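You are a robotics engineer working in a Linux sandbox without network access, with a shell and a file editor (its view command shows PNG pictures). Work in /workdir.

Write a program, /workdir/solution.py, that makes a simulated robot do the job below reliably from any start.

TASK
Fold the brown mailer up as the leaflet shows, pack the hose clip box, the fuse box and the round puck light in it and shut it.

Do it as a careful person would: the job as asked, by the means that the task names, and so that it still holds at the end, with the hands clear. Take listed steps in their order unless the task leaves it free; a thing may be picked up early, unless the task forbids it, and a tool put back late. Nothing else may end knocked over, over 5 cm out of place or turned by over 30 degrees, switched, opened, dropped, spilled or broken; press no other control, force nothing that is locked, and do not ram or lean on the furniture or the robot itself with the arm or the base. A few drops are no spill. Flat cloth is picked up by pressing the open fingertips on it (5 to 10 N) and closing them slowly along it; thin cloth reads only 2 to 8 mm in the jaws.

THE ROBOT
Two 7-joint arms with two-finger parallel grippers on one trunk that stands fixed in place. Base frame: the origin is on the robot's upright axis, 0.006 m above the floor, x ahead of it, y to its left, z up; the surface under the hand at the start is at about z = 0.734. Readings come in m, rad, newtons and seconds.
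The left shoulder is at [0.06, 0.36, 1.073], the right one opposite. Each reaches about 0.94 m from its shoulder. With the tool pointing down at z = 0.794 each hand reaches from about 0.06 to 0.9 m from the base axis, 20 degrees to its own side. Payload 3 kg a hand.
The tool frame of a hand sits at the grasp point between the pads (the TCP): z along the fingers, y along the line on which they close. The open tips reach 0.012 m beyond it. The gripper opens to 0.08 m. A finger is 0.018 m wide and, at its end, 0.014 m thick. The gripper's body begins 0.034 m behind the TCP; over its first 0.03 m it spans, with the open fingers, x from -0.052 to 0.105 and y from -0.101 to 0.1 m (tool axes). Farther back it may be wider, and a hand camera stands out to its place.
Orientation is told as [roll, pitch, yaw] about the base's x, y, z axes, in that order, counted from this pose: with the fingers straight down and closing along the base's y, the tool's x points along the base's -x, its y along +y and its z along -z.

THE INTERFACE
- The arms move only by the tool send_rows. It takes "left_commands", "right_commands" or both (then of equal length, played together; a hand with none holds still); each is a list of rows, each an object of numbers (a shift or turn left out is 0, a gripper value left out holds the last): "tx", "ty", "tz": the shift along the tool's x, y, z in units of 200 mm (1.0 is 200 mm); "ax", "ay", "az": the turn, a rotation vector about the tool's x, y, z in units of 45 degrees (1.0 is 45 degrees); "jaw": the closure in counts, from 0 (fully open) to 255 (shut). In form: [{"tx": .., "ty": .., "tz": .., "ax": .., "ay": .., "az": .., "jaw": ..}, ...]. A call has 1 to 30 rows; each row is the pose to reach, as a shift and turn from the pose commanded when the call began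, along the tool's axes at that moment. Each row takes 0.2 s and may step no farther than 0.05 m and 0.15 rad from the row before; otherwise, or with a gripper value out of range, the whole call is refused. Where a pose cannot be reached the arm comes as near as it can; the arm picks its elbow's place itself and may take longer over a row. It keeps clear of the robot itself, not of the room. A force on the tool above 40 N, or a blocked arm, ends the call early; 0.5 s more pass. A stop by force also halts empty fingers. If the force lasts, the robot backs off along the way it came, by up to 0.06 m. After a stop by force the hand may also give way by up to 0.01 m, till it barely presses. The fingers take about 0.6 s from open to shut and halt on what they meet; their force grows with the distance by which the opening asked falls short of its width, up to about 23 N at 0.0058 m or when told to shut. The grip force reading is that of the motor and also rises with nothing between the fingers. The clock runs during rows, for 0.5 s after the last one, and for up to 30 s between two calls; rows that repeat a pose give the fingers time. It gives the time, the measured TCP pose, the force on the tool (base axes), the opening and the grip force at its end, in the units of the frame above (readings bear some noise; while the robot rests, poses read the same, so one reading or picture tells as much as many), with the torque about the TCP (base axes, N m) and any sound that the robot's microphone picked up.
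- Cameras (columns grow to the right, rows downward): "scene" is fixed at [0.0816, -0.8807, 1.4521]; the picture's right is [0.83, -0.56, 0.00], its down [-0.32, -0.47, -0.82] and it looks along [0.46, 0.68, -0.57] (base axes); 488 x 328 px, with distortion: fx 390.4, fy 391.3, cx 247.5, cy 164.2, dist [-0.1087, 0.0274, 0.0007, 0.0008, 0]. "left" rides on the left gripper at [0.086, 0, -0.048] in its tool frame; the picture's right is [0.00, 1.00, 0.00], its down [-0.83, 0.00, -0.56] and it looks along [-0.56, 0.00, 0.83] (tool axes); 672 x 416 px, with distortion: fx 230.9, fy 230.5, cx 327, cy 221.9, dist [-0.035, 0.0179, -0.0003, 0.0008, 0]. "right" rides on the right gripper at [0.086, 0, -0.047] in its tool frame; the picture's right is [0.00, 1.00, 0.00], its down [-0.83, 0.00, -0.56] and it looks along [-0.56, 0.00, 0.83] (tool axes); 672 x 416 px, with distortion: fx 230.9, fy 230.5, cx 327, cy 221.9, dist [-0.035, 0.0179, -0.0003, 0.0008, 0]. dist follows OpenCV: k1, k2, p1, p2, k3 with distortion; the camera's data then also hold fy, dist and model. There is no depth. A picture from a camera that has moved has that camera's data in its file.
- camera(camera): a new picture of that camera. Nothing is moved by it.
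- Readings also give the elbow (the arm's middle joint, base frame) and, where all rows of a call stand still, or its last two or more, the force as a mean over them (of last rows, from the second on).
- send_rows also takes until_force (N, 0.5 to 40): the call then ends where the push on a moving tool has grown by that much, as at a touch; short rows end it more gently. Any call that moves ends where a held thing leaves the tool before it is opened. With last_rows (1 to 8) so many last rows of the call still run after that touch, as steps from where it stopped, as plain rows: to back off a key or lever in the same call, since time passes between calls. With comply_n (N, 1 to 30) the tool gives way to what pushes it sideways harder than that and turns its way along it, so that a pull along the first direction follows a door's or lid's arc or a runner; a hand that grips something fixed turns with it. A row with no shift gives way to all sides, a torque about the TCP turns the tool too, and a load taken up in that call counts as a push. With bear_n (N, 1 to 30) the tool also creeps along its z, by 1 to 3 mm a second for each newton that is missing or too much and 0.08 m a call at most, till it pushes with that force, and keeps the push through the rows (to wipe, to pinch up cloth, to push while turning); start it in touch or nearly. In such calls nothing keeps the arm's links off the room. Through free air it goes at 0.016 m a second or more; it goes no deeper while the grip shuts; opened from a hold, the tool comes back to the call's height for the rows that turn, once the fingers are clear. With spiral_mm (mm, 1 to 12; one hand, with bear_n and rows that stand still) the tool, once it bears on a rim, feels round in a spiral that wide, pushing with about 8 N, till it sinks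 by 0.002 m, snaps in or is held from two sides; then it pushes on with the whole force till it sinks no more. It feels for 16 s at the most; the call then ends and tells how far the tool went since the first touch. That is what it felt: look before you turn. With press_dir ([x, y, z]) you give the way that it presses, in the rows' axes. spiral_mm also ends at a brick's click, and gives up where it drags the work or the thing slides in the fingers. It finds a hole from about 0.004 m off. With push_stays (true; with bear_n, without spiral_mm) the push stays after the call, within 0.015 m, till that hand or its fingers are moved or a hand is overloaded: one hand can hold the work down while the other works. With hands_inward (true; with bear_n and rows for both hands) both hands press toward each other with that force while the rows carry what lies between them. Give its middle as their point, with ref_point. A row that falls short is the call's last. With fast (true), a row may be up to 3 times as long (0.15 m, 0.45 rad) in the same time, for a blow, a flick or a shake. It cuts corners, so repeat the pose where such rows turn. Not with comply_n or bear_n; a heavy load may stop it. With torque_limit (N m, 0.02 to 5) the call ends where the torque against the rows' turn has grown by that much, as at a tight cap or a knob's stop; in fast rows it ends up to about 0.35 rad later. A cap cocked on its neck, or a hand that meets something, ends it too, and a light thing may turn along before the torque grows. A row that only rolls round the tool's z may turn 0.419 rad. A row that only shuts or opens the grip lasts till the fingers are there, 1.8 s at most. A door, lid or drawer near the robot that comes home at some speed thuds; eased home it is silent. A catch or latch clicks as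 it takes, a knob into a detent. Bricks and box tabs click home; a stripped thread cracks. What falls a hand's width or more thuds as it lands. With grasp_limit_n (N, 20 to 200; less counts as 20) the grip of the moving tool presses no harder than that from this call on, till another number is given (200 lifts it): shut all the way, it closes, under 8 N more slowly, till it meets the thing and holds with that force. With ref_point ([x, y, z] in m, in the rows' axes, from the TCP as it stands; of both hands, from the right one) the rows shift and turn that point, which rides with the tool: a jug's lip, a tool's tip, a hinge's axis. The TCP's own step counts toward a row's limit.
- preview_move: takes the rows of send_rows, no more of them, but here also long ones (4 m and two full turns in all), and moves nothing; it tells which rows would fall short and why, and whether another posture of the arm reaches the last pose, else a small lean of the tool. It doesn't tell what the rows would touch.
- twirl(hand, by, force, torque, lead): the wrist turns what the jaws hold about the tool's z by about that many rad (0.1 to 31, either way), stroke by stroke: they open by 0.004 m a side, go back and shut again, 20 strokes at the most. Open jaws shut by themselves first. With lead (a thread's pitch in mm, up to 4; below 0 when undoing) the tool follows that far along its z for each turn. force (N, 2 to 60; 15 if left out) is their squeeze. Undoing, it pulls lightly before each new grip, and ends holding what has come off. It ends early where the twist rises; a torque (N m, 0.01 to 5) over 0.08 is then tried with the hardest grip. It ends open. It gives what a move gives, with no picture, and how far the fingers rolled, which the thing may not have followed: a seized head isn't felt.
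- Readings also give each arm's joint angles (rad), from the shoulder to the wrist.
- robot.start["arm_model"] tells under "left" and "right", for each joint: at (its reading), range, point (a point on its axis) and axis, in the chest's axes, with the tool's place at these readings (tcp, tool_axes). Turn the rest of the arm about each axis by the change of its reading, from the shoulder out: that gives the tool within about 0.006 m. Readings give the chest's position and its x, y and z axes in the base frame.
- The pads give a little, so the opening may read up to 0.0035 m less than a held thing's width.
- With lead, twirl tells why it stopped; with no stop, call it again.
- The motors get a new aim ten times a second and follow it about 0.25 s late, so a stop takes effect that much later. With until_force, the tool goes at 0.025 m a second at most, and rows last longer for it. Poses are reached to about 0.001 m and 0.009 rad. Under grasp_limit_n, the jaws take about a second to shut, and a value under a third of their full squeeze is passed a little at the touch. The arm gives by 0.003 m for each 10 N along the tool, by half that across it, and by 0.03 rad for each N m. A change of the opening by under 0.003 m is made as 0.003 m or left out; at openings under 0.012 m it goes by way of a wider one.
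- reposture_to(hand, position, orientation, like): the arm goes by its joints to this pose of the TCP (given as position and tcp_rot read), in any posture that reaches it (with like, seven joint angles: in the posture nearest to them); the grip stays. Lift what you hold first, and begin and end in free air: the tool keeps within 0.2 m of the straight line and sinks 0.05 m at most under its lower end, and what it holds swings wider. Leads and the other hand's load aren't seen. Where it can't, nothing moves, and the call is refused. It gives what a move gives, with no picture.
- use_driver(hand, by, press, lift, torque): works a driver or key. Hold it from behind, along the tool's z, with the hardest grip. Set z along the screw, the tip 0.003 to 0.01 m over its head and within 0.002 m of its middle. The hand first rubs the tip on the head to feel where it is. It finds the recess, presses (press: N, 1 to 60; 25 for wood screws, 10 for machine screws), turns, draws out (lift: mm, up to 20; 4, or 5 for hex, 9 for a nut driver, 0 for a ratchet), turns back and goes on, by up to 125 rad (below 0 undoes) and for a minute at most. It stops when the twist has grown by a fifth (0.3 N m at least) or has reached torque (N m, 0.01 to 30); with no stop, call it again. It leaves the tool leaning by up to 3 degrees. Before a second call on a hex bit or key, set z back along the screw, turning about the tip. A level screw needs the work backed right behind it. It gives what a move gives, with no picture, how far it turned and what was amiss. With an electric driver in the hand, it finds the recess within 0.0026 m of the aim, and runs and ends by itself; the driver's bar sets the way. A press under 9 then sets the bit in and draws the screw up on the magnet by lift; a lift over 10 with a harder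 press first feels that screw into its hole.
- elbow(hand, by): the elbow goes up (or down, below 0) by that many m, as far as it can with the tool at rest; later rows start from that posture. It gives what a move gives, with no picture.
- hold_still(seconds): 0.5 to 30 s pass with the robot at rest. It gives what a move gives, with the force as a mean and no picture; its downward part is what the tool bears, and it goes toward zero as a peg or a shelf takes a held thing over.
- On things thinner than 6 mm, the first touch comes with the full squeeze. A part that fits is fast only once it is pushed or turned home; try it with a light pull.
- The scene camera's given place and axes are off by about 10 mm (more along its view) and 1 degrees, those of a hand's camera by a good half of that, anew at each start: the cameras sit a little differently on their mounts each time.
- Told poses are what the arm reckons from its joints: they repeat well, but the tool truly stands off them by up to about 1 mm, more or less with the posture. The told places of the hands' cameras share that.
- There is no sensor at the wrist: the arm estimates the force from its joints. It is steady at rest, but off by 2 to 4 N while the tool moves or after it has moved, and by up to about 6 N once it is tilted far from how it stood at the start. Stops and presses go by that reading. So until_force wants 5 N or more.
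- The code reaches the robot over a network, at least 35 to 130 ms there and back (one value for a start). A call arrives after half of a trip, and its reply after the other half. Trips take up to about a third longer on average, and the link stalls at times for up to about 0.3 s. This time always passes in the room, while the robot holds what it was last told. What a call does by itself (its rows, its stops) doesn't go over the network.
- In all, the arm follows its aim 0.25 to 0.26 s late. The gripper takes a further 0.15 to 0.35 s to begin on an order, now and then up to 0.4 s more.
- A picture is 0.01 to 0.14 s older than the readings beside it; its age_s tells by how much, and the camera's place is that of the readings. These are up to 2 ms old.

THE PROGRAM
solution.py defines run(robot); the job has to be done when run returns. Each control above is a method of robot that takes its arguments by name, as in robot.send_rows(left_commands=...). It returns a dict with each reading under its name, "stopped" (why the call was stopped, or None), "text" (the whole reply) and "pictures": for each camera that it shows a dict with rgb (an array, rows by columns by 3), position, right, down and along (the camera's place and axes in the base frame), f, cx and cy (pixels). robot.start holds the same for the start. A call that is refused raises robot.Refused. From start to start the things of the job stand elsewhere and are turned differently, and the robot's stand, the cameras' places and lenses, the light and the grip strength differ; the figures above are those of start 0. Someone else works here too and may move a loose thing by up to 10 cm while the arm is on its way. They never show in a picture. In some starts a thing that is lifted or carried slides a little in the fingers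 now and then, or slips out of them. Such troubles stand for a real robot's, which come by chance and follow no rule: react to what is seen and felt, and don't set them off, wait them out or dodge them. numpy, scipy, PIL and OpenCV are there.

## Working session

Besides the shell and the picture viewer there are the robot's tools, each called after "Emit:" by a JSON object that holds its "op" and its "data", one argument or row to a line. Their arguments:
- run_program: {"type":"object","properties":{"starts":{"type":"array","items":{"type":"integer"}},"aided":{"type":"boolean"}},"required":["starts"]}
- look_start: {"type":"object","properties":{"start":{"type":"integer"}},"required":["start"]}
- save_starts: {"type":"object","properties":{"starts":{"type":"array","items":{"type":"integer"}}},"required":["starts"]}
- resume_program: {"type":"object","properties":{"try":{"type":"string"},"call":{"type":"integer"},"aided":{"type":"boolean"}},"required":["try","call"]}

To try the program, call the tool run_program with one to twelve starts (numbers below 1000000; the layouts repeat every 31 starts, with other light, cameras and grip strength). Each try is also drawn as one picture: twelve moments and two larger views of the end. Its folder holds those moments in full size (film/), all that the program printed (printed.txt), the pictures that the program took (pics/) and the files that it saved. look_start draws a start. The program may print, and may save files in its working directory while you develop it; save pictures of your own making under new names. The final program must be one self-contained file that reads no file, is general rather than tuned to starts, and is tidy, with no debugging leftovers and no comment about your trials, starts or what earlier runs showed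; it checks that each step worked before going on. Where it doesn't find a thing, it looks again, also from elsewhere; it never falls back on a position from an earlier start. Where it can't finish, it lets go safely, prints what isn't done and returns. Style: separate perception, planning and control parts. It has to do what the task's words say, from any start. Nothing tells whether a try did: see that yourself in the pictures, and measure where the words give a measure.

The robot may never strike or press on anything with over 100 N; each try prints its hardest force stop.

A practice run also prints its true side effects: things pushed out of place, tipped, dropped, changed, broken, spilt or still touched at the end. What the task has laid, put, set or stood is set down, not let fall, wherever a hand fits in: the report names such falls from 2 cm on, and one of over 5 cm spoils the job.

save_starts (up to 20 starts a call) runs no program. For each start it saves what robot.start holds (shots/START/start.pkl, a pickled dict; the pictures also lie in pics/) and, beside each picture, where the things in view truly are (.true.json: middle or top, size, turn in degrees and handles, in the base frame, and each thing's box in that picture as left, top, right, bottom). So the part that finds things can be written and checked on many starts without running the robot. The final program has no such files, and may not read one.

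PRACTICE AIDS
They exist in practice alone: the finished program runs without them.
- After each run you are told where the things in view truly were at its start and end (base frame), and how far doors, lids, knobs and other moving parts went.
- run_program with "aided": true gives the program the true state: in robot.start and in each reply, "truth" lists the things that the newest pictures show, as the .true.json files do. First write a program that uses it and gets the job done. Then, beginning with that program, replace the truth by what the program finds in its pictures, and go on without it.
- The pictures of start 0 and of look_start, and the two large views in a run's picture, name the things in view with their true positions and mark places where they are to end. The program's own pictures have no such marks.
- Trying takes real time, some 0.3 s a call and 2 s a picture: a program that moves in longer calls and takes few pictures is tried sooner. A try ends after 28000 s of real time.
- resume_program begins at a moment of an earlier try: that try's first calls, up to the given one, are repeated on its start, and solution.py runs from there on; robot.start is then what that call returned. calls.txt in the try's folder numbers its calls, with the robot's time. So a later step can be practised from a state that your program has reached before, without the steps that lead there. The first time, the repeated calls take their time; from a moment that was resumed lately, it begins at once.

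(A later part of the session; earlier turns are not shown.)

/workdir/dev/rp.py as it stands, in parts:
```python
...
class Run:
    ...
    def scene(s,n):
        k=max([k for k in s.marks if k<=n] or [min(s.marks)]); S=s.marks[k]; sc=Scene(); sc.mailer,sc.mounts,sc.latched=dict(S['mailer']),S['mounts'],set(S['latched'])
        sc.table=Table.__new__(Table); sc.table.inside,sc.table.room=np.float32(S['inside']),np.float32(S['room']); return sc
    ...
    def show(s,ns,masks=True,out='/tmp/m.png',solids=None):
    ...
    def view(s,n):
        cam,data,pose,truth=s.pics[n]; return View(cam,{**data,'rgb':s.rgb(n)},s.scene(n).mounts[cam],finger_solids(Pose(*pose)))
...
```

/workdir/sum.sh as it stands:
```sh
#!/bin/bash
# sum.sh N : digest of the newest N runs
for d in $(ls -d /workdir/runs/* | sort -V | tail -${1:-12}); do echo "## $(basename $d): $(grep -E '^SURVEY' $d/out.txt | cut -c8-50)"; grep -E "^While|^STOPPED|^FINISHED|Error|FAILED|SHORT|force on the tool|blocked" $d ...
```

Emit:
{"op": "run_program", "data": {
  "starts": [0,1,2,3,4,5,6,7],
  "aided": true
}}

```text
start 0: the program ran to its end; ended at 827 s after 375 calls; force stops 2, the hardest at 46 N; side effects: none; picture: runs/053_start0/film.png
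truly, at the start (base frame, m): brown mailer middle [0.378, 0.01, 0.735], turned -90.0 degrees; hose clip box middle [0.471, -0.367, 0.743], turned 117.0 degrees; brown mailer inside top [0.382, 0.01, 0.737], turned -90.0 degrees; fuse box middle [0.691, 0.17, 0.743], turned -87.0 degrees; round puck light middle [0.561, 0.322, 0.743], turned 107.0 degrees; brown mailer right lid wing middle [0.573, -0.109, 0.735], turned to 0.0 degrees (shut 90.0, open 0.0); brown mailer right back ear middle [0.474, -0.119, 0.735], turned to 0.0 degrees (shut 90.0, open 0.0); brown mailer left inner wall middle [0.379, 0.221, 0.735], turned to 0.0 degrees (shut 90.0, open 0.0); brown mailer left wall top middle [0.379, 0.185, 0.735], turned to 0.0 degrees (shut 90.0, open 0.0); brown mailer left back ear middle [0.475, 0.138, 0.735], turned to 0.0 degrees (shut 90.0, open 0.0); brown mailer right inner wall middle [0.377, -0.202, 0.735], turned to 0.0 degrees (shut 90.0, open 0.0); mailer leaflet middle [0.748, -0.466, 0.866], turned -96.0 degrees; brown mailer left outer wall middle [0.379, 0.147, 0.735], turned to 0.0 degrees (shut 90.0, open 0.0); brown mailer right wall top middle [0.378, -0.165, 0.735], turned to 0.0 degrees (shut 90.0, open 0.0); brown mailer left lid wing middle [0.574, 0.126, 0.735], turned to 0.0 degrees (shut 90.0, open 0.0); brown mailer lid middle [0.573, 0.009, 0.735], turned to -0.0 degrees (shut 90.0, open 0.0)
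truly, at the end (base frame, m): brown mailer middle [0.492, 0.065, 0.735], turned -96.0 degrees; hose clip box middle [0.471, -0.367, 0.743], turned 117.0 degrees; brown mailer inside top [0.496, 0.065, 0.737], turned -96.0 degrees; fuse box middle [0.721, 0.27, 0.743], turned -87.0 degrees; round puck light middle [0.562, 0.43, 0.743], turned 107.0 degrees; brown mailer tuck flap middle [0.555, 0.059, 0.957], turned to 18.9 degrees (shut 90.0, open 0.0); brown mailer right lid wing middle [0.549, -0.059, 0.866], turned to 0.6 degrees (shut 90.0, open 0.0); brown mailer left lid wing middle [0.573, 0.175, 0.866], turned to 0.7 degrees (shut 90.0, open 0.0); brown mailer lid middle [0.561, 0.058, 0.866], turned to -0.2 degrees (shut 90.0, open 0.0); brown mailer left wall top middle [0.503, 0.165, 0.803], turned to 87.8 degrees (shut 90.0, open 0.0); brown mailer right front ear middle [0.447, -0.03, 0.768], turned to 91.0 degrees (shut 90.0, open 0.0); brown mailer left outer wall middle [0.503, 0.168, 0.769], turned to 89.6 degrees (shut 90.0, open 0.0); brown mailer left inner wall middle [0.502, 0.161, 0.77], turned to 91.6 degrees (shut 90.0, open 0.0); brown mailer right back ear middle [0.518, -0.039, 0.769], turned to 87.5 degrees (shut 90.0, open 0.0); brown mailer left back ear middle [0.539, 0.161, 0.769], turned to 89.6 degrees (shut 90.0, open 0.0); brown mailer front wall middle [0.429, 0.072, 0.769], turned to 90.0 degrees (shut 90.0, open 0.0)
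truly, parts that move: brown mailer right lid wing turns from 90 (shut) to 0 (open) degrees: 0 at the start, 0 to 0.7 on the way, 0.6 at the end; brown mailer right back ear turns from 90 (shut) to 0 (open) degrees: 0 at the start, -23.2 to 150.3 on the way, 87.5 at the end; brown mailer left inner wall turns from 90 (shut) to 0 (open) degrees: 0 at the start, 0 to 131.8 on the way, 91.6 at the end; brown mailer left wall top turns from 90 (shut) to 0 (open) degrees: 0 at the start, 0 to 91.3 on the way, 87.8 at the end; brown mailer left back ear turns from 90 (shut) to 0 (open) degrees: 0 at the start, -23.2 to 148.2 on the way, 89.6 at the end; brown mailer right inner wall turns from 90 (shut) to 0 (open) degrees: 0 at the start, 0 to 0.2 on the way, 0.1 at the end; brown mailer left outer wall turns from 90 (shut) to 0 (open) degrees: 0 at the start, 0 to 90.4 on the way, 89.6 at the end; brown mailer right wall top turns from 90 (shut) to 0 (open) degrees: 0 at the start, -0.2 to 0.5 on the way, -0 at the end

start 1: the program ran to its end; ended at 911 s after 428 calls; force stops 0; side effects: none; picture: runs/053_start1/film.png
truly, at the start (base frame, m): brown mailer middle [0.536, 0.004, 0.749], turned -104.0 degrees; hose clip box middle [0.611, -0.31, 0.757], turned -92.0 degrees; brown mailer inside top [0.54, 0.003, 0.751], turned -104.0 degrees; fuse box middle [0.677, 0.407, 0.757], turned -2.0 degrees; round puck light middle [0.707, 0.194, 0.757], turned 58.0 degrees; brown mailer left front ear middle [0.473, 0.153, 0.749], turned to -0.0 degrees (shut 90.0, open 0.0); brown mailer left inner wall middle [0.587, 0.21, 0.749], turned to 0.0 degrees (shut 90.0, open 0.0); brown mailer left wall top middle [0.578, 0.174, 0.749],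 turned to 0.0 degrees (shut 90.0, open 0.0); brown mailer left outer wall middle [0.569, 0.138, 0.749], turned to 0.0 degrees (shut 90.0, open 0.0); brown mailer left back ear middle [0.661, 0.106, 0.749], turned to 0.0 degrees (shut 90.0, open 0.0); brown mailer front wall middle [0.441, 0.028, 0.749], turned to 0.0 degrees (shut 90.0, open 0.0); brown mailer right lid wing middle [0.697, -0.157, 0.749], turned to 0.0 degrees (shut 90.0, open 0.0); brown mailer right back ear middle [0.598, -0.144, 0.749], turned to 0.0 degrees (shut 90.0, open 0.0); mailer leaflet middle [0.779, -0.426, 0.881], turned -115.0 degrees; brown mailer right wall top middle [0.493, -0.165, 0.749], turned to 0.0 degrees (shut 90.0, open 0.0); brown mailer right inner wall middle [0.484, -0.201, 0.749], turned to 0.0 degrees (shut 90.0, open 0.0)
truly, at the end (base frame, m): brown mailer middle [0.502, 0.024, 0.749], turned -92.0 degrees; hose clip box middle [0.499, -0.027, 0.76], turned 178.0 degrees; brown mailer inside top [0.506, 0.024, 0.751], turned -92.0 degrees; fuse box middle [0.677, 0.407, 0.757], turned -2.0 degrees; round puck light middle [0.782, 0.251, 0.757], turned 62.0 degrees; brown mailer tuck flap middle [0.549, 0.023, 0.97], turned to 17.2 degrees (shut 90.0, open 0.0); brown mailer right lid wing middle [0.559, -0.095, 0.881], turned to 0.1 degrees (shut 90.0, open 0.0); brown mailer left lid wing middle [0.567, 0.139, 0.881], turned to -0.1 degrees (shut 90.0, open 0.0); brown mailer lid middle [0.563, 0.022, 0.88], turned to 4.0 degrees (shut 90.0, open 0.0); brown mailer right wall top middle [0.498, -0.076, 0.818], turned to 88.4 degrees (shut 90.0, open 0.0); brown mailer left wall top middle [0.506, 0.124, 0.818], turned to 88.0 degrees (shut 90.0, open 0.0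); brown mailer right outer wall middle [0.498, -0.079, 0.784], turned to 89.6 degrees (shut 90.0, open 0.0); brown mailer right inner wall middle [0.499, -0.072, 0.784], turned to 91.0 degrees (shut 90.0, open 0.0); brown mailer left outer wall middle [0.506, 0.128, 0.784], turned to 89.6 degrees (shut 90.0, open 0.0); brown mailer left inner wall middle [0.506, 0.121, 0.784], turned to 91.4 degrees (shut 90.0, open 0.0); brown mailer front wall middle [0.438, 0.027, 0.783], turned to 90.1 degrees (shut 90.0, open 0.0)
truly, parts that move: brown mailer left front ear turns from 90 (shut) to 0 (open) degrees: -0 at the start, -14.6 to 150.1 on the way, 89.6 at the end; brown mailer left inner wall turns from 90 (shut) to 0 (open) degrees: 0 at the start, 0 to 134.9 on the way, 91.4 at the end; brown mailer left wall top turns from 90 (shut) to 0 (open) degrees: 0 at the start, 0 to 90.8 on the way, 88 at the end; brown mailer left outer wall turns from 90 (shut) to 0 (open) degrees: 0 at the start, 0 to 90.4 on the way, 89.6 at the end; brown mailer left back ear turns from 90 (shut) to 0 (open) degrees: 0 at the start, -21 to 146.9 on the way, 89.6 at the end; brown mailer front wall turns from 90 (shut) to 0 (open) degrees: 0 at the start, 0 to 142 on the way, 90.1 at the end; brown mailer right lid wing turns from 90 (shut) to 0 (open) degrees: 0 at the start, 0 to 0.1 on the way, 0.1 at the end; brown mailer right back ear turns from 90 (shut) to 0 (open) degrees: 0 at the start, -21 to 146.7 on the way, 89.6 at the end

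start 2: the program ran to its end; ended at 709 s after 315 calls; force stops 0; side effects: none; picture: runs/053_start2/film.png
truly, at the start (base frame, m): brown mailer middle [0.537, -0.094, 0.744], turned -64.0 degrees; hose clip box middle [0.406, -0.386, 0.752], turned -79.0 degrees; brown mailer inside top [0.541, -0.093, 0.746], turned -64.0 degrees; fuse box middle [0.543, 0.328, 0.752], turned -136.0 degrees; round puck light middle [0.515, 0.193, 0.752], turned -157.0 degrees; brown mailer left back ear middle [0.568, 0.064, 0.744], turned to 0.0 degrees (shut 90.0, open 0.0); brown mailer right inner wall middle [0.63, -0.285, 0.744], turned to 0.0 degrees (shut 90.0, open 0.0); brown mailer right wall top middle [0.614, -0.252, 0.744], turned to 0.0 degrees (shut 90.0, open 0.0); brown mailer left lid wing middle [0.661, 0.097, 0.744], turned to 0.0 degrees (shut 90.0, open 0.0); brown mailer right outer wall middle [0.598, -0.218, 0.744], turned to 0.0 degrees (shut 90.0, open 0.0); brown mailer left inner wall middle [0.445, 0.096, 0.744], turned to 0.0 degrees (shut 90.0, open 0.0); brown mailer left wall top middle [0.461, 0.063, 0.744], turned to 0.0 degrees (shut 90.0, open 0.0); brown mailer right front ear middle [0.507, -0.253, 0.744], turned to -0.0 degrees (shut 90.0, open 0.0); brown mailer left outer wall middle [0.477, 0.029, 0.744], turned to 0.0 degrees (shut 90.0, open 0.0); brown mailer right back ear middle [0.681, -0.168, 0.744], turned to 0.0 degrees (shut 90.0, open 0.0); mailer leaflet middle [0.691, -0.561, 0.876], turned -103.0 degrees
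truly, at the end (base frame, m): brown mailer middle [0.539, 0.063, 0.744], turned -92.0 degrees; hose clip box middle [0.406, -0.386, 0.752], turned -79.0 degrees; brown mailer inside top [0.543, 0.063, 0.746], turned -92.0 degrees; fuse box middle [0.541, 0.43, 0.752], turned -136.0 degrees; round puck light middle [0.414, 0.379, 0.752], turned -157.0 degrees; brown mailer tuck flap middle [0.59, 0.062, 0.965], turned to 20.2 degrees (shut 90.0, open 0.0); brown mailer right lid wing middle [0.6, -0.056, 0.876], turned to 0.1 degrees (shut 90.0, open 0.0); brown mailer left lid wing middle [0.607, 0.179, 0.876], turned to -0.0 degrees (shut 90.0, open 0.0); brown mailer lid middle [0.603, 0.061, 0.875], turned to 4.2 degrees (shut 90.0, open 0.0); brown mailer left wall top middle [0.542, 0.163, 0.813], turned to 87.9 degrees (shut 90.0, open 0.0); brown mailer right front ear middle [0.502, -0.036, 0.777], turned to 89.0 degrees (shut 90.0, open 0.0); brown mailer left outer wall middle [0.542, 0.166, 0.779], turned to 89.6 degrees (shut 90.0, open 0.0); brown mailer left inner wall middle [0.542, 0.159, 0.779], turned to 91.5 degrees (shut 90.0, open 0.0); brown mailer right back ear middle [0.573, -0.039, 0.778], turned to 87.5 degrees (shut 90.0, open 0.0); brown mailer left back ear middle [0.578, 0.162, 0.778], turned to 89.6 degrees (shut 90.0, open 0.0); brown mailer front wall middle [0.476, 0.065, 0.778], turned to 90.1 degrees (shut 90.0, open 0.0)
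truly, parts that move: brown mailer left back ear turns from 90 (shut) to 0 (open) degrees: 0 at the start, -19.1 to 144.1 on the way, 89.6 at the end; brown mailer right inner wall turns from 90 (shut) to 0 (open) degrees: 0 at the start, 0 to 0.1 on the way, 0.1 at the end; brown mailer right wall top turns from 90 (shut) to 0 (open) degrees: 0 at the start, -0.1 to 0.1 on the way, -0.1 at the end; brown mailer left lid wing turns from 90 (shut) to 0 (open) degrees: 0 at the start, 0 to 0 on the way, -0 at the end; brown mailer right outer wall turns from 90 (shut) to 0 (open) degrees: 0 at the start, 0 to 0.6 on the way, 0 at the end; brown mailer left inner wall turns from 90 (shut) to 0 (open) degrees: 0 at the start, 0 to 132.9 on the way, 91.5 at the end; brown mailer left wall top turns from 90 (shut) to 0 (open) degrees: 0 at the start, 0 to 89.1 on the way, 87.9 at the end; brown mailer right front ear turns from 90 (shut) to 0 (open) degrees: -0 at the start, -18.6 to 151.5 on the way, 89 at the end

start 3: the program ran to its end; ended at 332 s after 170 calls; force stops 2, the hardest at 40 N; side effects: none; picture: runs/053_start3/film.png
truly, at the start (base frame, m): brown mailer middle [0.608, 0.048, 0.751], turned 132.0 degrees; hose clip box middle [0.652, -0.318, 0.759], turned -123.0 degrees; brown mailer inside top [0.605, 0.045, 0.752], turned 132.0 degrees; fuse box middle [0.457, 0.369, 0.758], turned -98.0 degrees; round puck light middle [0.713, 0.295, 0.758], turned -78.0 degrees; brown mailer right inner wall middle [0.465, 0.204, 0.751], turned to 0.0 degrees (shut 90.0, open 0.0); brown mailer right wall top middle [0.49, 0.177, 0.751], turned to 0.0 degrees (shut 90.0, open 0.0); brown mailer right outer wall middle [0.515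, 0.149, 0.751], turned to 0.0 degrees (shut 90.0, open 0.0); brown mailer right front ear middle [0.592, 0.208, 0.751], turned to -0.0 degrees (shut 90.0, open 0.0); brown mailer left lid wing middle [0.543, -0.171, 0.751], turned to 0.0 degrees (shut 90.0, open 0.0); brown mailer lid middle [0.464, -0.084, 0.751], turned to 0.0 degrees (shut 90.0, open 0.0); brown mailer left back ear middle [0.623, -0.113, 0.751], turned to 0.0 degrees (shut 90.0, open 0.0); brown mailer back wall middle [0.535, -0.019, 0.751], turned to -0.0 degrees (shut 90.0, open 0.0); brown mailer right back ear middle [0.45, 0.077, 0.751], turned to 0.0 degrees (shut 90.0, open 0.0); brown mailer tuck flap middle [0.396, -0.146, 0.751], turned to -0.0 degrees (shut 90.0, open 0.0); brown mailer left outer wall middle [0.701, -0.054, 0.751], turned to 0.0 degrees (shut 90.0, open 0.0)
truly, at the end (base frame, m): brown mailer middle [0.475, 0.021, 0.751], turned -94.0 degrees; hose clip box middle [0.72, -0.31, 0.759], turned -123.0 degrees; brown mailer inside top [0.479, 0.021, 0.752], turned -94.0 degrees; fuse box middle [0.457, 0.369, 0.758], turned -98.0 degrees; round puck light middle [0.713, 0.295, 0.758], turned -78.0 degrees; brown mailer right back ear middle [0.563, -0.114, 0.751], turned to 0.0 degrees (shut 90.0, open 0.0); brown mailer left outer wall middle [0.485, 0.158, 0.751], turned to 0.0 degrees (shut 90.0, open 0.0); brown mailer left wall top middle [0.488, 0.195, 0.751], turned to 0.1 degrees (shut 90.0, open 0.0); brown mailer left back ear middle [0.581, 0.143, 0.751], turned to 0.1 degrees (shut 90.0, open 0.0); brown mailer right outer wall middle [0.465, -0.116, 0.751], turned to 0.0 degrees (shut 90.0, open 0.0); brown mailer right wall top middle [0.463, -0.153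, 0.751], turned to 0.1 degrees (shut 90.0, open 0.0); brown mailer left inner wall middle [0.49, 0.232, 0.751], turned to 0.0 degrees (shut 90.0, open 0.0); brown mailer right inner wall middle [0.46, -0.19, 0.751], turned to -0.0 degrees (shut 90.0, open 0.0); brown mailer right lid wing middle [0.662, -0.11, 0.751], turned to 0.1 degrees (shut 90.0, open 0.0); brown mailer left front ear middle [0.388, 0.156, 0.751], turned to 0.1 degrees (shut 90.0, open 0.0); brown mailer back wall middle [0.573, 0.014, 0.751], turned to -0.0 degrees (shut 90.0, open 0.0)
truly, parts that move: brown mailer right inner wall turns from 90 (shut) to 0 (open) degrees: 0 at the start, 0 to 0 on the way, -0 at the end; brown mailer right wall top turns from 90 (shut) to 0 (open) degrees: 0 at the start, 0 to 0.1 on the way, 0.1 at the end; brown mailer right outer wall turns from 90 (shut) to 0 (open) degrees: 0 at the start, 0 to 0 on the way, 0 at the end; brown mailer right front ear turns from 90 (shut) to 0 (open) degrees: -0 at the start, -0 to -0 on the way, 0 at the end; brown mailer left lid wing turns from 90 (shut) to 0 (open) degrees: 0 at the start, 0 to 0.1 on the way, 0.1 at the end; brown mailer lid turns from 90 (shut) to 0 (open) degrees: 0 at the start, 0 to 0 on the way, -0 at the end; brown mailer left back ear turns from 90 (shut) to 0 (open) degrees: 0 at the start, 0 to 0.1 on the way, 0.1 at the end; brown mailer back wall turns from 90 (shut) to 0 (open) degrees: -0 at the start, -0 to -0 on the way, -0 at the end

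start 4: the program ran to its end; ended at 991 s after 458 calls; force stops 5, the hardest at 54 N; side effects: none; picture: runs/053_start4/film.png
truly, at the start (base frame, m): brown mailer middle [0.509, -0.002, 0.732], turned 142.0 degrees; hose clip box middle [0.591, -0.297, 0.74], turned 55.0 degrees; brown mailer inside top [0.506, -0.005, 0.734], turned 142.0 degrees; fuse box middle [0.632, 0.194, 0.74], turned 21.0 degrees; round puck light middle [0.428, 0.289, 0.74], turned -67.0 degrees; brown mailer left inner wall middle [0.675, -0.132, 0.732], turned to 0.0 degrees (shut 90.0, open 0.0); mailer leaflet middle [0.792, -0.423, 0.863], turned -75.0 degrees; brown mailer left back ear middle [0.55, -0.157, 0.732], turned to 0.0 degrees (shut 90.0, open 0.0); brown mailer left wall top middle [0.646, -0.11, 0.732], turned to 0.0 degrees (shut 90.0, open 0.0); brown mailer left outer wall middle [0.617, -0.087, 0.732], turned to 0.0 degrees (shut 90.0, open 0.0); brown mailer left lid wing middle [0.48, -0.228, 0.732], turned to 0.0 degrees (shut 90.0, open 0.0); brown mailer right front ear middle [0.467, 0.154, 0.732], turned to -0.0 degrees (shut 90.0, open 0.0); brown mailer left front ear middle [0.67, -0.005, 0.732], turned to -0.0 degrees (shut 90.0, open 0.0); brown mailer front wall middle [0.569, 0.075, 0.732], turned to 0.0 degrees (shut 90.0, open 0.0); brown mailer back wall middle [0.448, -0.079, 0.732], turned to -0.0 degrees (shut 90.0, open 0.0); brown mailer lid middle [0.388, -0.154, 0.732], turned to 0.0 degrees (shut 90.0, open 0.0)
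truly, at the end (base frame, m): brown mailer middle [0.542, 0.163, 0.732], turned -91.0 degrees; hose clip box middle [0.591, -0.297, 0.74], turned 55.0 degrees; brown mailer inside top [0.546, 0.163, 0.734], turned -91.0 degrees; fuse box middle [0.699, 0.39, 0.74], turned 21.0 degrees; round puck light middle [0.413, 0.44, 0.74], turned -66.0 degrees; brown mailer tuck flap middle [0.602, 0.161, 0.954], turned to 20.0 degrees (shut 90.0, open 0.0); brown mailer left lid wing middle [0.613, 0.279, 0.863], turned to 0.0 degrees (shut 90.0, open 0.0); brown mailer right lid wing middle [0.608, 0.044, 0.864], turned to 0.1 degrees (shut 90.0, open 0.0); brown mailer lid middle [0.61, 0.161, 0.863], turned to 0.4 degrees (shut 90.0, open 0.0); brown mailer left wall top middle [0.544, 0.263, 0.8], turned to 88.1 degrees (shut 90.0, open 0.0); brown mailer left inner wall middle [0.544, 0.259, 0.767], turned to 91.3 degrees (shut 90.0, open 0.0); brown mailer left outer wall middle [0.544, 0.266, 0.766], turned to 89.6 degrees (shut 90.0, open 0.0); brown mailer front wall middle [0.478, 0.164, 0.766], turned to 90.0 degrees (shut 90.0, open 0.0); brown mailer left back ear middle [0.58, 0.262, 0.766], turned to 89.6 degrees (shut 90.0, open 0.0); brown mailer right front ear middle [0.504, 0.063, 0.765], turned to 89.0 degrees (shut 90.0, open 0.0); brown mailer right back ear middle [0.576, 0.061, 0.766], turned to 87.3 degrees (shut 90.0, open 0.0)
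truly, parts that move: brown mailer left inner wall turns from 90 (shut) to 0 (open) degrees: 0 at the start, 0 to 128.5 on the way, 91.3 at the end; brown mailer left back ear turns from 90 (shut) to 0 (open) degrees: 0 at the start, -17.5 to 146.7 on the way, 89.6 at the end; brown mailer left wall top turns from 90 (shut) to 0 (open) degrees: 0 at the start, 0 to 89.3 on the way, 88.1 at the end; brown mailer left outer wall turns from 90 (shut) to 0 (open) degrees: 0 at the start, 0 to 90.4 on the way, 89.6 at the end; brown mailer left lid wing turns from 90 (shut) to 0 (open) degrees: 0 at the start, 0 to 0.1 on the way, 0 at the end; brown mailer right front ear turns from 90 (shut) to 0 (open) degrees: -0 at the start, -17.2 to 152.9 on the way, 89 at the end; brown mailer left front ear turns from 90 (shut) to 0 (open) degrees: -0 at the start, -17.2 to 148.8 on the way, 89.6 at the end; brown mailer front wall turns from 90 (shut) to 0 (open) degrees: 0 at the start, 0 to 142.7 on the way, 90 at the end

start 5: the program ran to its end; ended at 846 s after 393 calls; force stops 4, the hardest at 45 N; side effects: none; picture: runs/053_start5/film.png
truly, at the start (base frame, m): brown mailer middle [0.427, -0.082, 0.748], turned -112.0 degrees; hose clip box middle [0.596, -0.395, 0.756], turned 156.0 degrees; brown mailer inside top [0.43, -0.083, 0.75], turned -112.0 degrees; fuse box middle [0.564, 0.34, 0.756], turned -126.0 degrees; round puck light middle [0.643, 0.172, 0.756], turned 94.0 degrees; brown mailer left inner wall middle [0.506, 0.114, 0.748], turned to 0.0 degrees (shut 90.0, open 0.0); brown mailer right lid wing middle [0.563, -0.264, 0.748], turned to 0.0 degrees (shut 90.0, open 0.0); brown mailer left wall top middle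 [0.492, 0.08, 0.748], turned to 0.0 degrees (shut 90.0, open 0.0); mailer leaflet middle [0.827, -0.457, 0.879], turned -86.0 degrees; brown mailer left outer wall middle [0.478, 0.046, 0.748], turned to 0.0 degrees (shut 90.0, open 0.0); brown mailer right back ear middle [0.468, -0.237, 0.748], turned to 0.0 degrees (shut 90.0, open 0.0); brown mailer left front ear middle [0.386, 0.074, 0.748], turned to -0.0 degrees (shut 90.0, open 0.0); brown mailer tuck flap middle [0.693, -0.19, 0.748], turned to -0.0 degrees (shut 90.0, open 0.0); brown mailer lid middle [0.607, -0.155, 0.748], turned to -0.0 degrees (shut 90.0, open 0.0); brown mailer left back ear middle [0.565, 0.001, 0.748], turned to 0.0 degrees (shut 90.0, open 0.0); brown mailer back wall middle [0.518, -0.119, 0.748], turned to -0.0 degrees (shut 90.0, open 0.0)
truly, at the end (base frame, m): brown mailer middle [0.52, 0.043, 0.748], turned -96.0 degrees; hose clip box middle [0.596, -0.395, 0.756], turned 156.0 degrees; brown mailer inside top [0.524, 0.042, 0.75], turned -96.0 degrees; fuse box middle [0.561, 0.43, 0.756], turned -126.0 degrees; round puck light middle [0.731, 0.249, 0.756], turned 94.0 degrees; brown mailer tuck flap middle [0.572, 0.038, 0.969], turned to 20.3 degrees (shut 90.0, open 0.0); brown mailer right lid wing middle [0.573, -0.081, 0.879], turned to 0.1 degrees (shut 90.0, open 0.0); brown mailer left lid wing middle [0.596, 0.153, 0.879], turned to 0.0 degrees (shut 90.0, open 0.0); brown mailer lid middle [0.584, 0.036, 0.879], turned to 3.4 degrees (shut 90.0, open 0.0); brown mailer left wall top middle [0.53, 0.142, 0.816], turned to 88.1 degrees (shut 90.0, open 0.0); brown mailer right front ear middle [0.475, -0.054, 0.781], turned to 89.1 degrees (shut 90.0, open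 0.0); brown mailer left outer wall middle [0.53, 0.146, 0.782], turned to 89.6 degrees (shut 90.0, open 0.0); brown mailer left inner wall middle [0.529, 0.139, 0.783], turned to 91.3 degrees (shut 90.0, open 0.0); brown mailer right back ear middle [0.546, -0.061, 0.782], turned to 88.0 degrees (shut 90.0, open 0.0); brown mailer left back ear middle [0.566, 0.139, 0.782], turned to 89.6 degrees (shut 90.0, open 0.0); brown mailer front wall middle [0.456, 0.049, 0.782], turned to 90.1 degrees (shut 90.0, open 0.0)
truly, parts that move: brown mailer left inner wall turns from 90 (shut) to 0 (open) degrees: 0 at the start, 0 to 131.3 on the way, 91.3 at the end; brown mailer right lid wing turns from 90 (shut) to 0 (open) degrees: 0 at the start, 0 to 0.1 on the way, 0.1 at the end; brown mailer left wall top turns from 90 (shut) to 0 (open) degrees: 0 at the start, 0 to 89.2 on the way, 88.1 at the end; brown mailer left outer wall turns from 90 (shut) to 0 (open) degrees: 0 at the start, 0 to 90.4 on the way, 89.6 at the end; brown mailer right back ear turns from 90 (shut) to 0 (open) degrees: 0 at the start, -22 to 147.9 on the way, 88 at the end; brown mailer left front ear turns from 90 (shut) to 0 (open) degrees: -0 at the start, -13.2 to 150.6 on the way, 89.6 at the end; brown mailer tuck flap turns from 90 (shut) to 0 (open) degrees: -0 at the start, -0 to 34 on the way, 20.3 at the end; brown mailer lid turns from 90 (shut) to 0 (open) degrees: -0 at the start, -0 to 16.2 on the way, 3.4 at the end

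start 6: the program ran to its end; ended at 895 s after 408 calls; force stops 4, the hardest at 45 N; side effects: none; picture: runs/053_start6/film.png
truly, at the start (base frame, m): brown mailer middle [0.423, 0.0, 0.745], turned -62.0 degrees; hose clip box middle [0.567, -0.311, 0.753], turned -10.0 degrees; brown mailer inside top [0.426, 0.002, 0.747], turned -62.0 degrees; fuse box middle [0.58, 0.318, 0.753], turned -108.0 degrees; round puck light middle [0.424, 0.33, 0.753], turned -140.0 degrees; brown mailer right back ear middle [0.568, -0.069, 0.745], turned to 0.0 degrees (shut 90.0, open 0.0); brown mailer right inner wall middle [0.522, -0.187, 0.745], turned to 0.0 degrees (shut 90.0, open 0.0); brown mailer right wall top middle [0.505, -0.155, 0.745], turned to 0.0 degrees (shut 90.0, open 0.0); brown mailer right outer wall middle [0.487, -0.122, 0.745], turned to 0.0 degrees (shut 90.0, open 0.0); brown mailer right lid wing middle [0.65, -0.013, 0.745], turned to 0.0 degrees (shut 90.0, open 0.0); brown mailer left lid wing middle [0.54, 0.195, 0.745], turned to 0.0 degrees (shut 90.0, open 0.0); brown mailer back wall middle [0.51, 0.046, 0.745], turned to -0.0 degrees (shut 90.0, open 0.0); brown mailer right front ear middle [0.398, -0.159, 0.745], turned to -0.0 degrees (shut 90.0, open 0.0); mailer leaflet middle [0.813, -0.319, 0.877], turned -106.0 degrees; brown mailer tuck flap middle [0.677, 0.134, 0.745], turned to -0.0 degrees (shut 90.0, open 0.0); brown mailer lid middle [0.595, 0.091, 0.745], turned to -0.0 degrees (shut 90.0, open 0.0)
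truly, at the end (base frame, m): brown mailer middle [0.499, 0.042, 0.745], turned -91.0 degrees; hose clip box middle [0.57, -0.391, 0.753], turned -10.0 degrees; brown mailer inside top [0.503, 0.042, 0.747], turned -91.0 degrees; fuse box middle [0.581, 0.43, 0.753], turned -108.0 degrees; round puck light middle [0.411, 0.379, 0.753], turned -140.0 degrees; brown mailer tuck flap middle [0.559, 0.041, 0.967], turned to 20.6 degrees (shut 90.0, open 0.0); brown mailer right lid wing middle [0.565, -0.077, 0.877], turned to 0.1 degrees (shut 90.0, open 0.0); brown mailer left lid wing middle [0.57, 0.158, 0.877], turned to 0.0 degrees (shut 90.0, open 0.0); brown mailer left wall top middle [0.502, 0.142, 0.814], turned to 87.8 degrees (shut 90.0, open 0.0); brown mailer lid middle [0.567, 0.041, 0.876], turned to 0.4 degrees (shut 90.0, open 0.0); brown mailer right front ear middle [0.462, -0.058, 0.778], turned to 88.7 degrees (shut 90.0, open 0.0); brown mailer left outer wall middle [0.502, 0.146, 0.78], turned to 89.6 degrees (shut 90.0, open 0.0); brown mailer left inner wall middle [0.501, 0.139, 0.78], turned to 91.6 degrees (shut 90.0, open 0.0); brown mailer right back ear middle [0.533, -0.059, 0.779], turned to 88.6 degrees (shut 90.0, open 0.0); brown mailer front wall middle [0.435, 0.044, 0.779], turned to 90.1 degrees (shut 90.0, open 0.0); brown mailer right outer wall middle [0.496, -0.095, 0.745], turned to 0.0 degrees (shut 90.0, open 0.0)
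truly, parts that move: brown mailer right back ear turns from 90 (shut) to 0 (open) degrees: 0 at the start, -19.5 to 149.6 on the way, 88.6 at the end; brown mailer right inner wall turns from 90 (shut) to 0 (open) degrees: 0 at the start, 0 to 0.2 on the way, 0.1 at the end; brown mailer right wall top turns from 90 (shut) to 0 (open) degrees: 0 at the start, -0.2 to 0.1 on the way, -0.1 at the end; brown mailer right outer wall turns from 90 (shut) to 0 (open) degrees: 0 at the start, 0 to 0.5 on the way, 0 at the end; brown mailer right lid wing turns from 90 (shut) to 0 (open) degrees: 0 at the start, 0 to 0.1 on the way, 0.1 at the end; brown mailer left lid wing turns from 90 (shut) to 0 (open) degrees: 0 at the start, 0 to 0.1 on the way, 0 at the end; brown mailer back wall turns from 90 (shut) to 0 (open) degrees: -0 at the start, -0 to 144.7 on the way, 88 at the end; brown mailer right front ear turns from 90 (shut) to 0 (open) degrees: -0 at the start, -16.1 to 151.5 on the way, 88.7 at the end

start 7: the program ran to its end; ended at 699 s after 315 calls; force stops 0; side effects: none; picture: runs/053_start7/film.png
truly, at the start (base frame, m): brown mailer middle [0.452, 0.048, 0.749], turned -122.0 degrees; hose clip box middle [0.487, -0.32, 0.757], turned -65.0 degrees; brown mailer inside top [0.455, 0.046, 0.75], turned -122.0 degrees; fuse box middle [0.698, 0.371, 0.756], turned -101.0 degrees; round puck light middle [0.716, 0.123, 0.756], turned 77.0 degrees; brown mailer left inner wall middle [0.563, 0.228, 0.749], turned to 0.0 degrees (shut 90.0, open 0.0); brown mailer left wall top middle [0.544, 0.197, 0.749], turned to 0.0 degrees (shut 90.0, open 0.0); brown mailer left outer wall middle [0.524, 0.165, 0.749], turned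 to 0.0 degrees (shut 90.0, open 0.0); brown mailer left front ear middle [0.438, 0.209, 0.749], turned to -0.0 degrees (shut 90.0, open 0.0); brown mailer left back ear middle [0.602, 0.106, 0.749], turned to 0.0 degrees (shut 90.0, open 0.0); brown mailer right back ear middle [0.466, -0.112, 0.749], turned to 0.0 degrees (shut 90.0, open 0.0); brown mailer front wall middle [0.369, 0.1, 0.749], turned to 0.0 degrees (shut 90.0, open 0.0); brown mailer right lid wing middle [0.555, -0.155, 0.749], turned to 0.0 degrees (shut 90.0, open 0.0); brown mailer right outer wall middle [0.379, -0.069, 0.749], turned to 0.0 degrees (shut 90.0, open 0.0); brown mailer right wall top middle [0.359, -0.1, 0.749], turned to 0.0 degrees (shut 90.0, open 0.0); brown mailer back wall middle [0.535, -0.004, 0.749], turned to -0.0 degrees (shut 90.0, open 0.0)
truly, at the end (base frame, m): brown mailer middle [0.51, 0.023, 0.749], turned -92.0 degrees; hose clip box middle [0.411, -0.32, 0.757], turned -65.0 degrees; brown mailer inside top [0.514, 0.023, 0.75], turned -92.0 degrees; fuse box middle [0.698, 0.371, 0.756], turned -101.0 degrees; round puck light middle [0.735, 0.247, 0.757], turned 77.0 degrees; brown mailer tuck flap middle [0.554, 0.021, 0.969], turned to 18.7 degrees (shut 90.0, open 0.0); brown mailer right lid wing middle [0.568, -0.097, 0.88], turned to -1.4 degrees (shut 90.0, open 0.0); brown mailer left lid wing middle [0.576, 0.138, 0.88], turned to -0.4 degrees (shut 90.0, open 0.0); brown mailer lid middle [0.572, 0.021, 0.879], turned to 6.8 degrees (shut 90.0, open 0.0); brown mailer left wall top middle [0.514, 0.123, 0.817], turned to 87.9 degrees (shut 90.0, open 0.0); brown mailer right front ear middle [0.472, -0.076, 0.782], turned to 90.3 degrees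 (shut 90.0, open 0.0); brown mailer left outer wall middle [0.514, 0.126, 0.783], turned to 89.6 degrees (shut 90.0, open 0.0); brown mailer left inner wall middle [0.514, 0.119, 0.784], turned to 91.5 degrees (shut 90.0, open 0.0); brown mailer right back ear middle [0.543, -0.08, 0.783], turned to 86.0 degrees (shut 90.0, open 0.0); brown mailer left back ear middle [0.55, 0.122, 0.783], turned to 89.6 degrees (shut 90.0, open 0.0); brown mailer front wall middle [0.446, 0.025, 0.783], turned to 89.8 degrees (shut 90.0, open 0.0)
truly, parts that move: brown mailer left inner wall turns from 90 (shut) to 0 (open) degrees: 0 at the start, 0 to 134.9 on the way, 91.5 at the end; brown mailer left wall top turns from 90 (shut) to 0 (open) degrees: 0 at the start, -0.1 to 90.7 on the way, 87.9 at the end; brown mailer left outer wall turns from 90 (shut) to 0 (open) degrees: 0 at the start, 0 to 90.4 on the way, 89.6 at the end; brown mailer left front ear turns from 90 (shut) to 0 (open) degrees: -0 at the start, -16.6 to 151.5 on the way, 89.6 at the end; brown mailer left back ear turns from 90 (shut) to 0 (open) degrees: 0 at the start, -20 to 147.3 on the way, 89.6 at the end; brown mailer right back ear turns from 90 (shut) to 0 (open) degrees: 0 at the start, -20 to 144.7 on the way, 86 at the end; brown mailer front wall turns from 90 (shut) to 0 (open) degrees: 0 at the start, 0 to 142.5 on the way, 89.8 at the end; brown mailer right lid wing turns from 90 (shut) to 0 (open) degrees: 0 at the start, -1.5 to 3.5 on the way, -1.4 at the end
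```

```bash
cd /workdir && ./sum.sh 8
```

```text
## 053_start0: [378.4   9.9  -0.2] 733.7 |M -0 0 -0 y0| [-
[48] slide_flat+19.play L(24 130 15.2) F(0 0 0) g1.5 R(23 -130 15.3) F(-0 1 -0) g0.0 |M 3 -0 -0 y0| stopped in row 3 (left hand): the force on the tool passed its limit a
While making room: stopped in row 3 (left hand): the force on the tool passed its limit at 46 N (the readings are from after the stop); the commanded pose is now the meas
[123] pin+4.bear R(0 -214 17.0) F(1 -1 2) g79.4 |M -0 0 -0 y0| stopped in row 3 (right hand): the force on the tool passed its limit at 40 N (the readings are from after 
While trying to raise the back wall: stopped in row 3 (right hand): the force on the tool passed its limit at 40 N (the readings are from after the stop); the commanded p
  [287] SEE2 FAILED [541.7  -2.1   0.2] |M -50 134 258 y101 t82| 15/0.07 F=84(90) Lbe=84(90)
While making room: the mailer has moved
STOPPED could not fold in the right ears
## 053_start1: [535.5   4.9 -14.2] 747.9 |M 1 -1 -0 y0| [-
While making room: the grip missed the round puck light
While trying to pack the round puck light: the round puck light has slid in the fingers
While trying to pack the round puck light: the round puck light has slid in the fingers
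STOPPED could not pack the round puck light
## 053_start2: [537.1 -94.1  26. ] 743.3 |M -0 0 -1 y0| [ 
STOPPED could not fold in the right ears
## 053_start3: [ 607.8   47.8 -137.6] 749.7 |M -0 -0 -0 y-
While making room: the grip missed the hose clip box
[93] slide_flat+19.play L(-78 83 15.2) F(2 -2 1) g0.0 R(123 -84 14.7) F(-2 -3 4) g0.0 |M 1 -12 -0 y22| stopped in row 11 (right hand): the force on the tool passed its li
While making room: stopped in row 11 (right hand): the force on the tool passed its limit at 40 N (the readings are from after the stop); the commanded pose is now the me
[109] slide_flat+19.play L(-24 121 15.6) F(0 -1 1) g0.0 R(66 -121 15.1) F(-1 0 0) g0.0 |M -2 -2 -0 y7| stopped in row 4 (right hand): the force on the tool passed its lim
While making room: stopped in row 4 (right hand): the force on the tool passed its limit at 40 N (the readings are from after the stop); the commanded pose is now the mea
While trying to raise the front wall: the left hand felt no table
While trying to raise the front wall: the left hand felt no table
STOPPED could not raise the front wall
## 053_start4: [ 508.9   -1.2 -128.2] 731.2 |M 1 1 -1 y0| 
While making room: the grip missed the round puck light
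[77] slide_flat+19.play L(-125 -95 14.5) F(-0 -1 1) g0.0 R(93 41 15.0) F(1 -1 1) g9.9 |M -32 -33 -1 y18| stopped in row 14 (right hand): the force on the tool passed its 
While making room: stopped in row 14 (right hand): the force on the tool passed its limit at 40 N (the readings are from after the stop); the commanded pose is now the me
[112] slide_flat+19.play L(-70 56 14.8) F(0 2 0) g0.2 R(165 -57 14.7) F(0 1 0) g0.0 |M 26 -9 -1 y20| stopped in row 13 (left hand): the force on the tool passed its limit
While making room: stopped in row 13 (left hand): the force on the tool passed its limit at 54 N (the readings are from after the stop); the commanded pose is now the mea
[129] slide_flat+19.play L(-54 87 15.0) F(-0 -1 -0) g0.0 R(125 -103 14.9) F(-1 -0 2) g9.9 |M 16 -16 -1 y18| stopped in row 11 (right hand): the force on the tool passed i
While making room: stopped in row 11 (right hand): the force on the tool passed its limit at 40 N (the readings are from after the stop); the commanded pose is now the me
[145] slide_flat+19.play L(-42 96 14.8) F(-1 -1 -0) g0.0 R(104 -120 14.9) F(-0 -1 2) g0.0 |M 8 -22 -1 y17| stopped in row 10 (right hand): the force on the tool passed it
## 053_start5: [426.9 -81.3 -22.1] 746.7 |M 0 -1 -0 y0| [ 
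[48] slide_flat+19.play L(-22 145 15.2) F(0 -1 -0) g0.0 R(62 -100 15.1) F(0 2 1) g0.0 |M -2 18 -0 y7| stopped in row 7 (right hand): the force on the tool passed its limi
While making room: stopped in row 7 (right hand): the force on the tool passed its limit at 45 N (the readings are from after the stop); the commanded pose is now the mea
[64] slide_flat+19.play L(3 134 14.9) F(-1 0 -0) g0.0 R(41 -119 15.1) F(1 0 0) g0.0 |M 1 8 -0 y1| stopped in row 4 (right hand): the force on the tool passed its limit at
While making room: stopped in row 4 (right hand): the force on the tool passed its limit at 45 N (the readings are from after the stop); the commanded pose is now the mea
[78] slide_flat+15.play L(3 128 14.9) F(-1 -1 2) g0.0 R(35 -129 15.2) F(1 2 1) g0.0 |M 0 -0 -0 y0| stopped in row 3 (left hand): the force on the tool passed its limit at
While making room: stopped in row 3 (left hand): the force on the tool passed its limit at 40 N (the readings are from after the stop); the commanded pose is now the meas
[94] slide_flat+19.play L(1 145 14.9) F(-0 -1 -0) g0.0 R(46 -111 14.9) F(1 1 3) g3.5 |M 2 16 -0 y2| stopped in row 5 (right hand): the force on the tool passed its limit 
While making room: stopped in row 5 (right hand): the force on the tool passed its limit at 40 N (the readings are from after the stop); the commanded pose is now the mea
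## 053_start6: [422.7   0.6  27.8] 744.2 |M -0 -1 -1 y0| [
[31] slide_flat+19.play L(53 126 15.1) F(-0 0 1) g2.3 R(-12 -126 15.0) F(-2 2 -0) g0.0 |M -0 -1 -1 y0| stopped in row 3 (left hand): the force on the tool passed its limi
While making room: stopped in row 3 (left hand): the force on the tool passed its limit at 40 N (the readings are from after the stop); the commanded pose is now the meas
[49] slide_flat+19.play L(69 121 14.8) F(-0 0 1) g6.9 R(-13 -125 14.8) F(-1 1 -1) g0.0 |M 6 -0 -1 y-4| stopped in row 5 (left hand): the force on the tool passed its limi
While making room: stopped in row 5 (left hand): the force on the tool passed its limit at 40 N (the readings are from after the stop); the commanded pose is now the meas
[65] slide_flat+19.play L(68 123 14.9) F(1 -1 -0) g0.0 R(-10 -125 14.8) F(-1 3 -1) g0.0 |M 4 0 -1 y-4| stopped in row 6 (left hand): the force on the tool passed its limi
While making room: stopped in row 6 (left hand): the force on the tool passed its limit at 40 N (the readings are from after the stop); the commanded pose is now the meas
[171] pin+4.bear R(0 -214 16.3) F(-2 -0 1) g80.0 |M -1 -1 -1 y-0| stopped in row 3 (right hand): the force on the tool passed its limit at 45 N (the readings are from aft
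While trying to raise the back wall: stopped in row 3 (right hand): the force on the tool passed its limit at 45 N (the readings are from after the stop); the commanded p
## 053_start7: [450.3  47.2 -31.7] 746.6 |M 1 2 1 y-0| [ 3
STOPPED could not fold in the right ears
```

```bash
cd /workdir
sed -i 's/cut -c1-\${2:-170}/sed -e "s\/ (the readings.*\/\/; s\/the force on the tool passed its limit at\/LIMIT\/" | grep -v "^While.*LIMIT" | cut -c1-${2:-170}/' sum.sh
for s in 2 7 4 5 6; do echo "# $s"; sed -n '/== 6/,$p' runs/053_start$s/out.txt | grep -E "SEE2" | cut -c1-170; done; echo; sed -n '/== 6/,$p' runs/053_start0/out.txt | head -12 | cut -c1-200; echo; sed -n '/== 2/,/== 3/p' runs/053_start0/out.txt | head -6 | cut -c1-130; grep -E "find_table|raise_front_wall\+[34]" runs/053_start3/out.txt | cut -c1-130; grep -E "SEAT|pick\+1[678]" runs/053_start1/out.txt | tail -8| cut -c1-130
```

```text
# 2
  [258] SEE2  [539.4  59.6  -0.1] |M -0 -1 -1 y0| 260/0.99 Lbe=83(90) Lt=82(88)
  [286] SEE2  [539.9  61.7  -0.5] |M 0 -1 -1 y1| 290/0.98 B=88(88) Lbe=84(90) Lt=82(88) Rfe=-1(88) Rbe=60(85)
  [315] SEE2  [539.5  63.6  -1.6] |M -1 -1 -1 y-0| 297/0.99 B=88(88) Lbe=84(90) Lt=82(88) Rfe=-1(89) Rbe=86(88)
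# 7
  [244] SEE2  [539.1  -4.3   1.9] |M 1 0 1 y0| 254/0.97 F=84(90)
  [258] SEE2  [507.8  20.2  -0.2] |M 1 1 1 y0| 274/0.99
  [286] SEE2  [508.6  21.6  -1. ] |M 1 0 1 y-0| 276/0.98 B=88(88) Rfe=-1(88) Rbe=59(83)
  [315] SEE2  [509.   22.3  -1.8] |M 1 1 1 y-0| 282/0.99 B=88(88) Rfe=-1(90) Rbe=85(86)
# 4
  [401] SEE2  [540.5 160.4  -0.2] |M -0 -0 -1 y0| 232/0.99 Lbe=82(90)
  [429] SEE2  [541.4 161.6  -0.8] |M -0 -1 -1 y-0| 285/1.00 B=89(88) Lbe=84(90) Rfe=-0(89) Rbe=57(86)
  [458] SEE2  [542.3 163.1  -1.3] |M -0 -0 -1 y0| 291/1.00 B=88(88) Lbe=84(90) Rfe=-1(89) Rbe=84(87)
# 5
  [336] SEE2  [519.5  40.9  -4.8] |M -0 -1 -0 y-0| 282/0.99 Lbe=83(90)
  [364] SEE2  [520.1  42.   -5.2] |M -1 -1 -0 y0| 286/0.98 B=89(88) Lbe=83(90) Rfe=-1(87) Rbe=67(86)
  [393] SEE2  [520.1  43.4  -5.6] |M -0 -0 -0 y-0| 287/0.99 B=88(88) Lbe=84(90) Rfe=-1(89) Rbe=88(88)
# 6
  [336] SEE2  [541.5  -1.7  -0.3] |M -0 -0 -1 y0| 257/0.98 Lbe=83(90)
  [350] SEE2  [499.7  40.    0.2] |M -1 -1 -1 y-0| 291/0.99 Lbe=84(90)
  [379] SEE2  [499.9  41.2  -0.7] |M -1 -0 -1 y-0| 279/0.98 B=89(88) Lbe=84(90) Rfe=-1(88) Rbe=52(87)
  [408] SEE2  [499.8  42.6  -1.4] |M -1 -1 -1 y0| 291/0.99 B=88(88) Lbe=84(90) Rfe=-1(89) Rbe=89(89)

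== 6 fold in the right ears @272
[275] grip_card+1.approach L(-69 24 94.5) F(0 0 0) g49.8 |M -1 -1 -0 y-0|
[276] grip_card+2.creep L(-65 25 54.5) F(0 -1 1) g49.8 |M -1 -1 -0 y-0|
[277] grip_card+3.set_gap L(-65 25 54.4) F(0 -1 0) g2.7 |M -1 -1 -0 y-0|
  [278] SEE1  [544.8  -1.6  -0.6] |M -4 -1 -0 y1| 72/0.99
[279] slide_by_wall+7.play L(-114 92 54.6) F(1 -1 0) g2.7 |M -53 61 1 y-5|
[280] slide_by_wall+10.set_gap L(-115 92 54.7) F(1 -0 -0) g44.8 |M -33 59 1 y-5|
[281] slide_by_wall+11.travel L(-145 95 134.2) F(1 -2 -1) g44.8 |M -149 69 58 y-3 t64| lid=-1
  [287] SEE2 FAILED [541.7  -2.1   0.2] |M -50 134 258 y101 t82| 15/0.07 F=84(90) Lbe=84(90)
  [290] SEE2  [522.2  41.7 104.9] |M -1 0 -0 y0| 205/1.00 F=84(90) Lbe=84(90)
  [290] THING white 0 None true [ 365.1 -138.     9.3] 0
[292] grip_card+1.approach L(-68 27 94.7) F(-1 0 1) g49.8 |M -1 0 -0 y0| B=90

== 2 raise the back wall @118
[121] pin+2.approach R(-1 -215 50.7) F(-0 0 -1) g79.4 |M -0 0 -0 y0|
[122] pin+3.creep R(0 -215 20.8) F(1 -1 0) g79.4 |M -0 0 -0 y0|
[123] pin+4.bear R(0 -214 17.0) F(1 -1 2) g79.4 |M -0 0 -0 y0| stopped in row 3 (right hand): the force on the tool passed its lim
While trying to raise the back wall: stopped in row 3 (right hand): the force on the tool passed its limit at 40 N (the readings a
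  [129] SEE2  [467.   21.1  -0.3] |M -0 -0 -0 y0| 293/0.98 B=0 lid=0 tuck=19(19)
[142] raise_front_wall+3.approach L(-197 -20 43.0) F(2 -2 1) g80.0 |M 0 0 -0 y-0|
[143] raise_front_wall+4.creep L(-195 -19 16.8) F(1 -1 2) g80.0 |M 0 0 -0 y-0|
[144] raise_front_wall+5.find_table L(-195 -20 6.7) F(-0 -0 1) g80.0 |M 0 0 -0 y-0|
[159] raise_front_wall+3.approach L(-195 -20 41.6) F(0 -2 0) g80.0 |M -0 0 -0 y0|
[160] raise_front_wall+4.creep L(-194 -20 17.0) F(-1 -2 2) g80.0 |M -0 0 -0 y0|
[161] raise_front_wall+5.find_table L(-195 -20 7.1) F(0 -2 3) g80.0 |M -0 0 -0 y0|
  [376] SEAT [ 2.2  2.5 -2.1] [-0.8  0.2 -0. ] 0
  [399] SEAT [9.5 5.  2.5] [ 2.  -0.4  0.2] 1
  [419] SEAT [10.6  5.3  2.4] [ 3.  -0.2  0.2] 0
```

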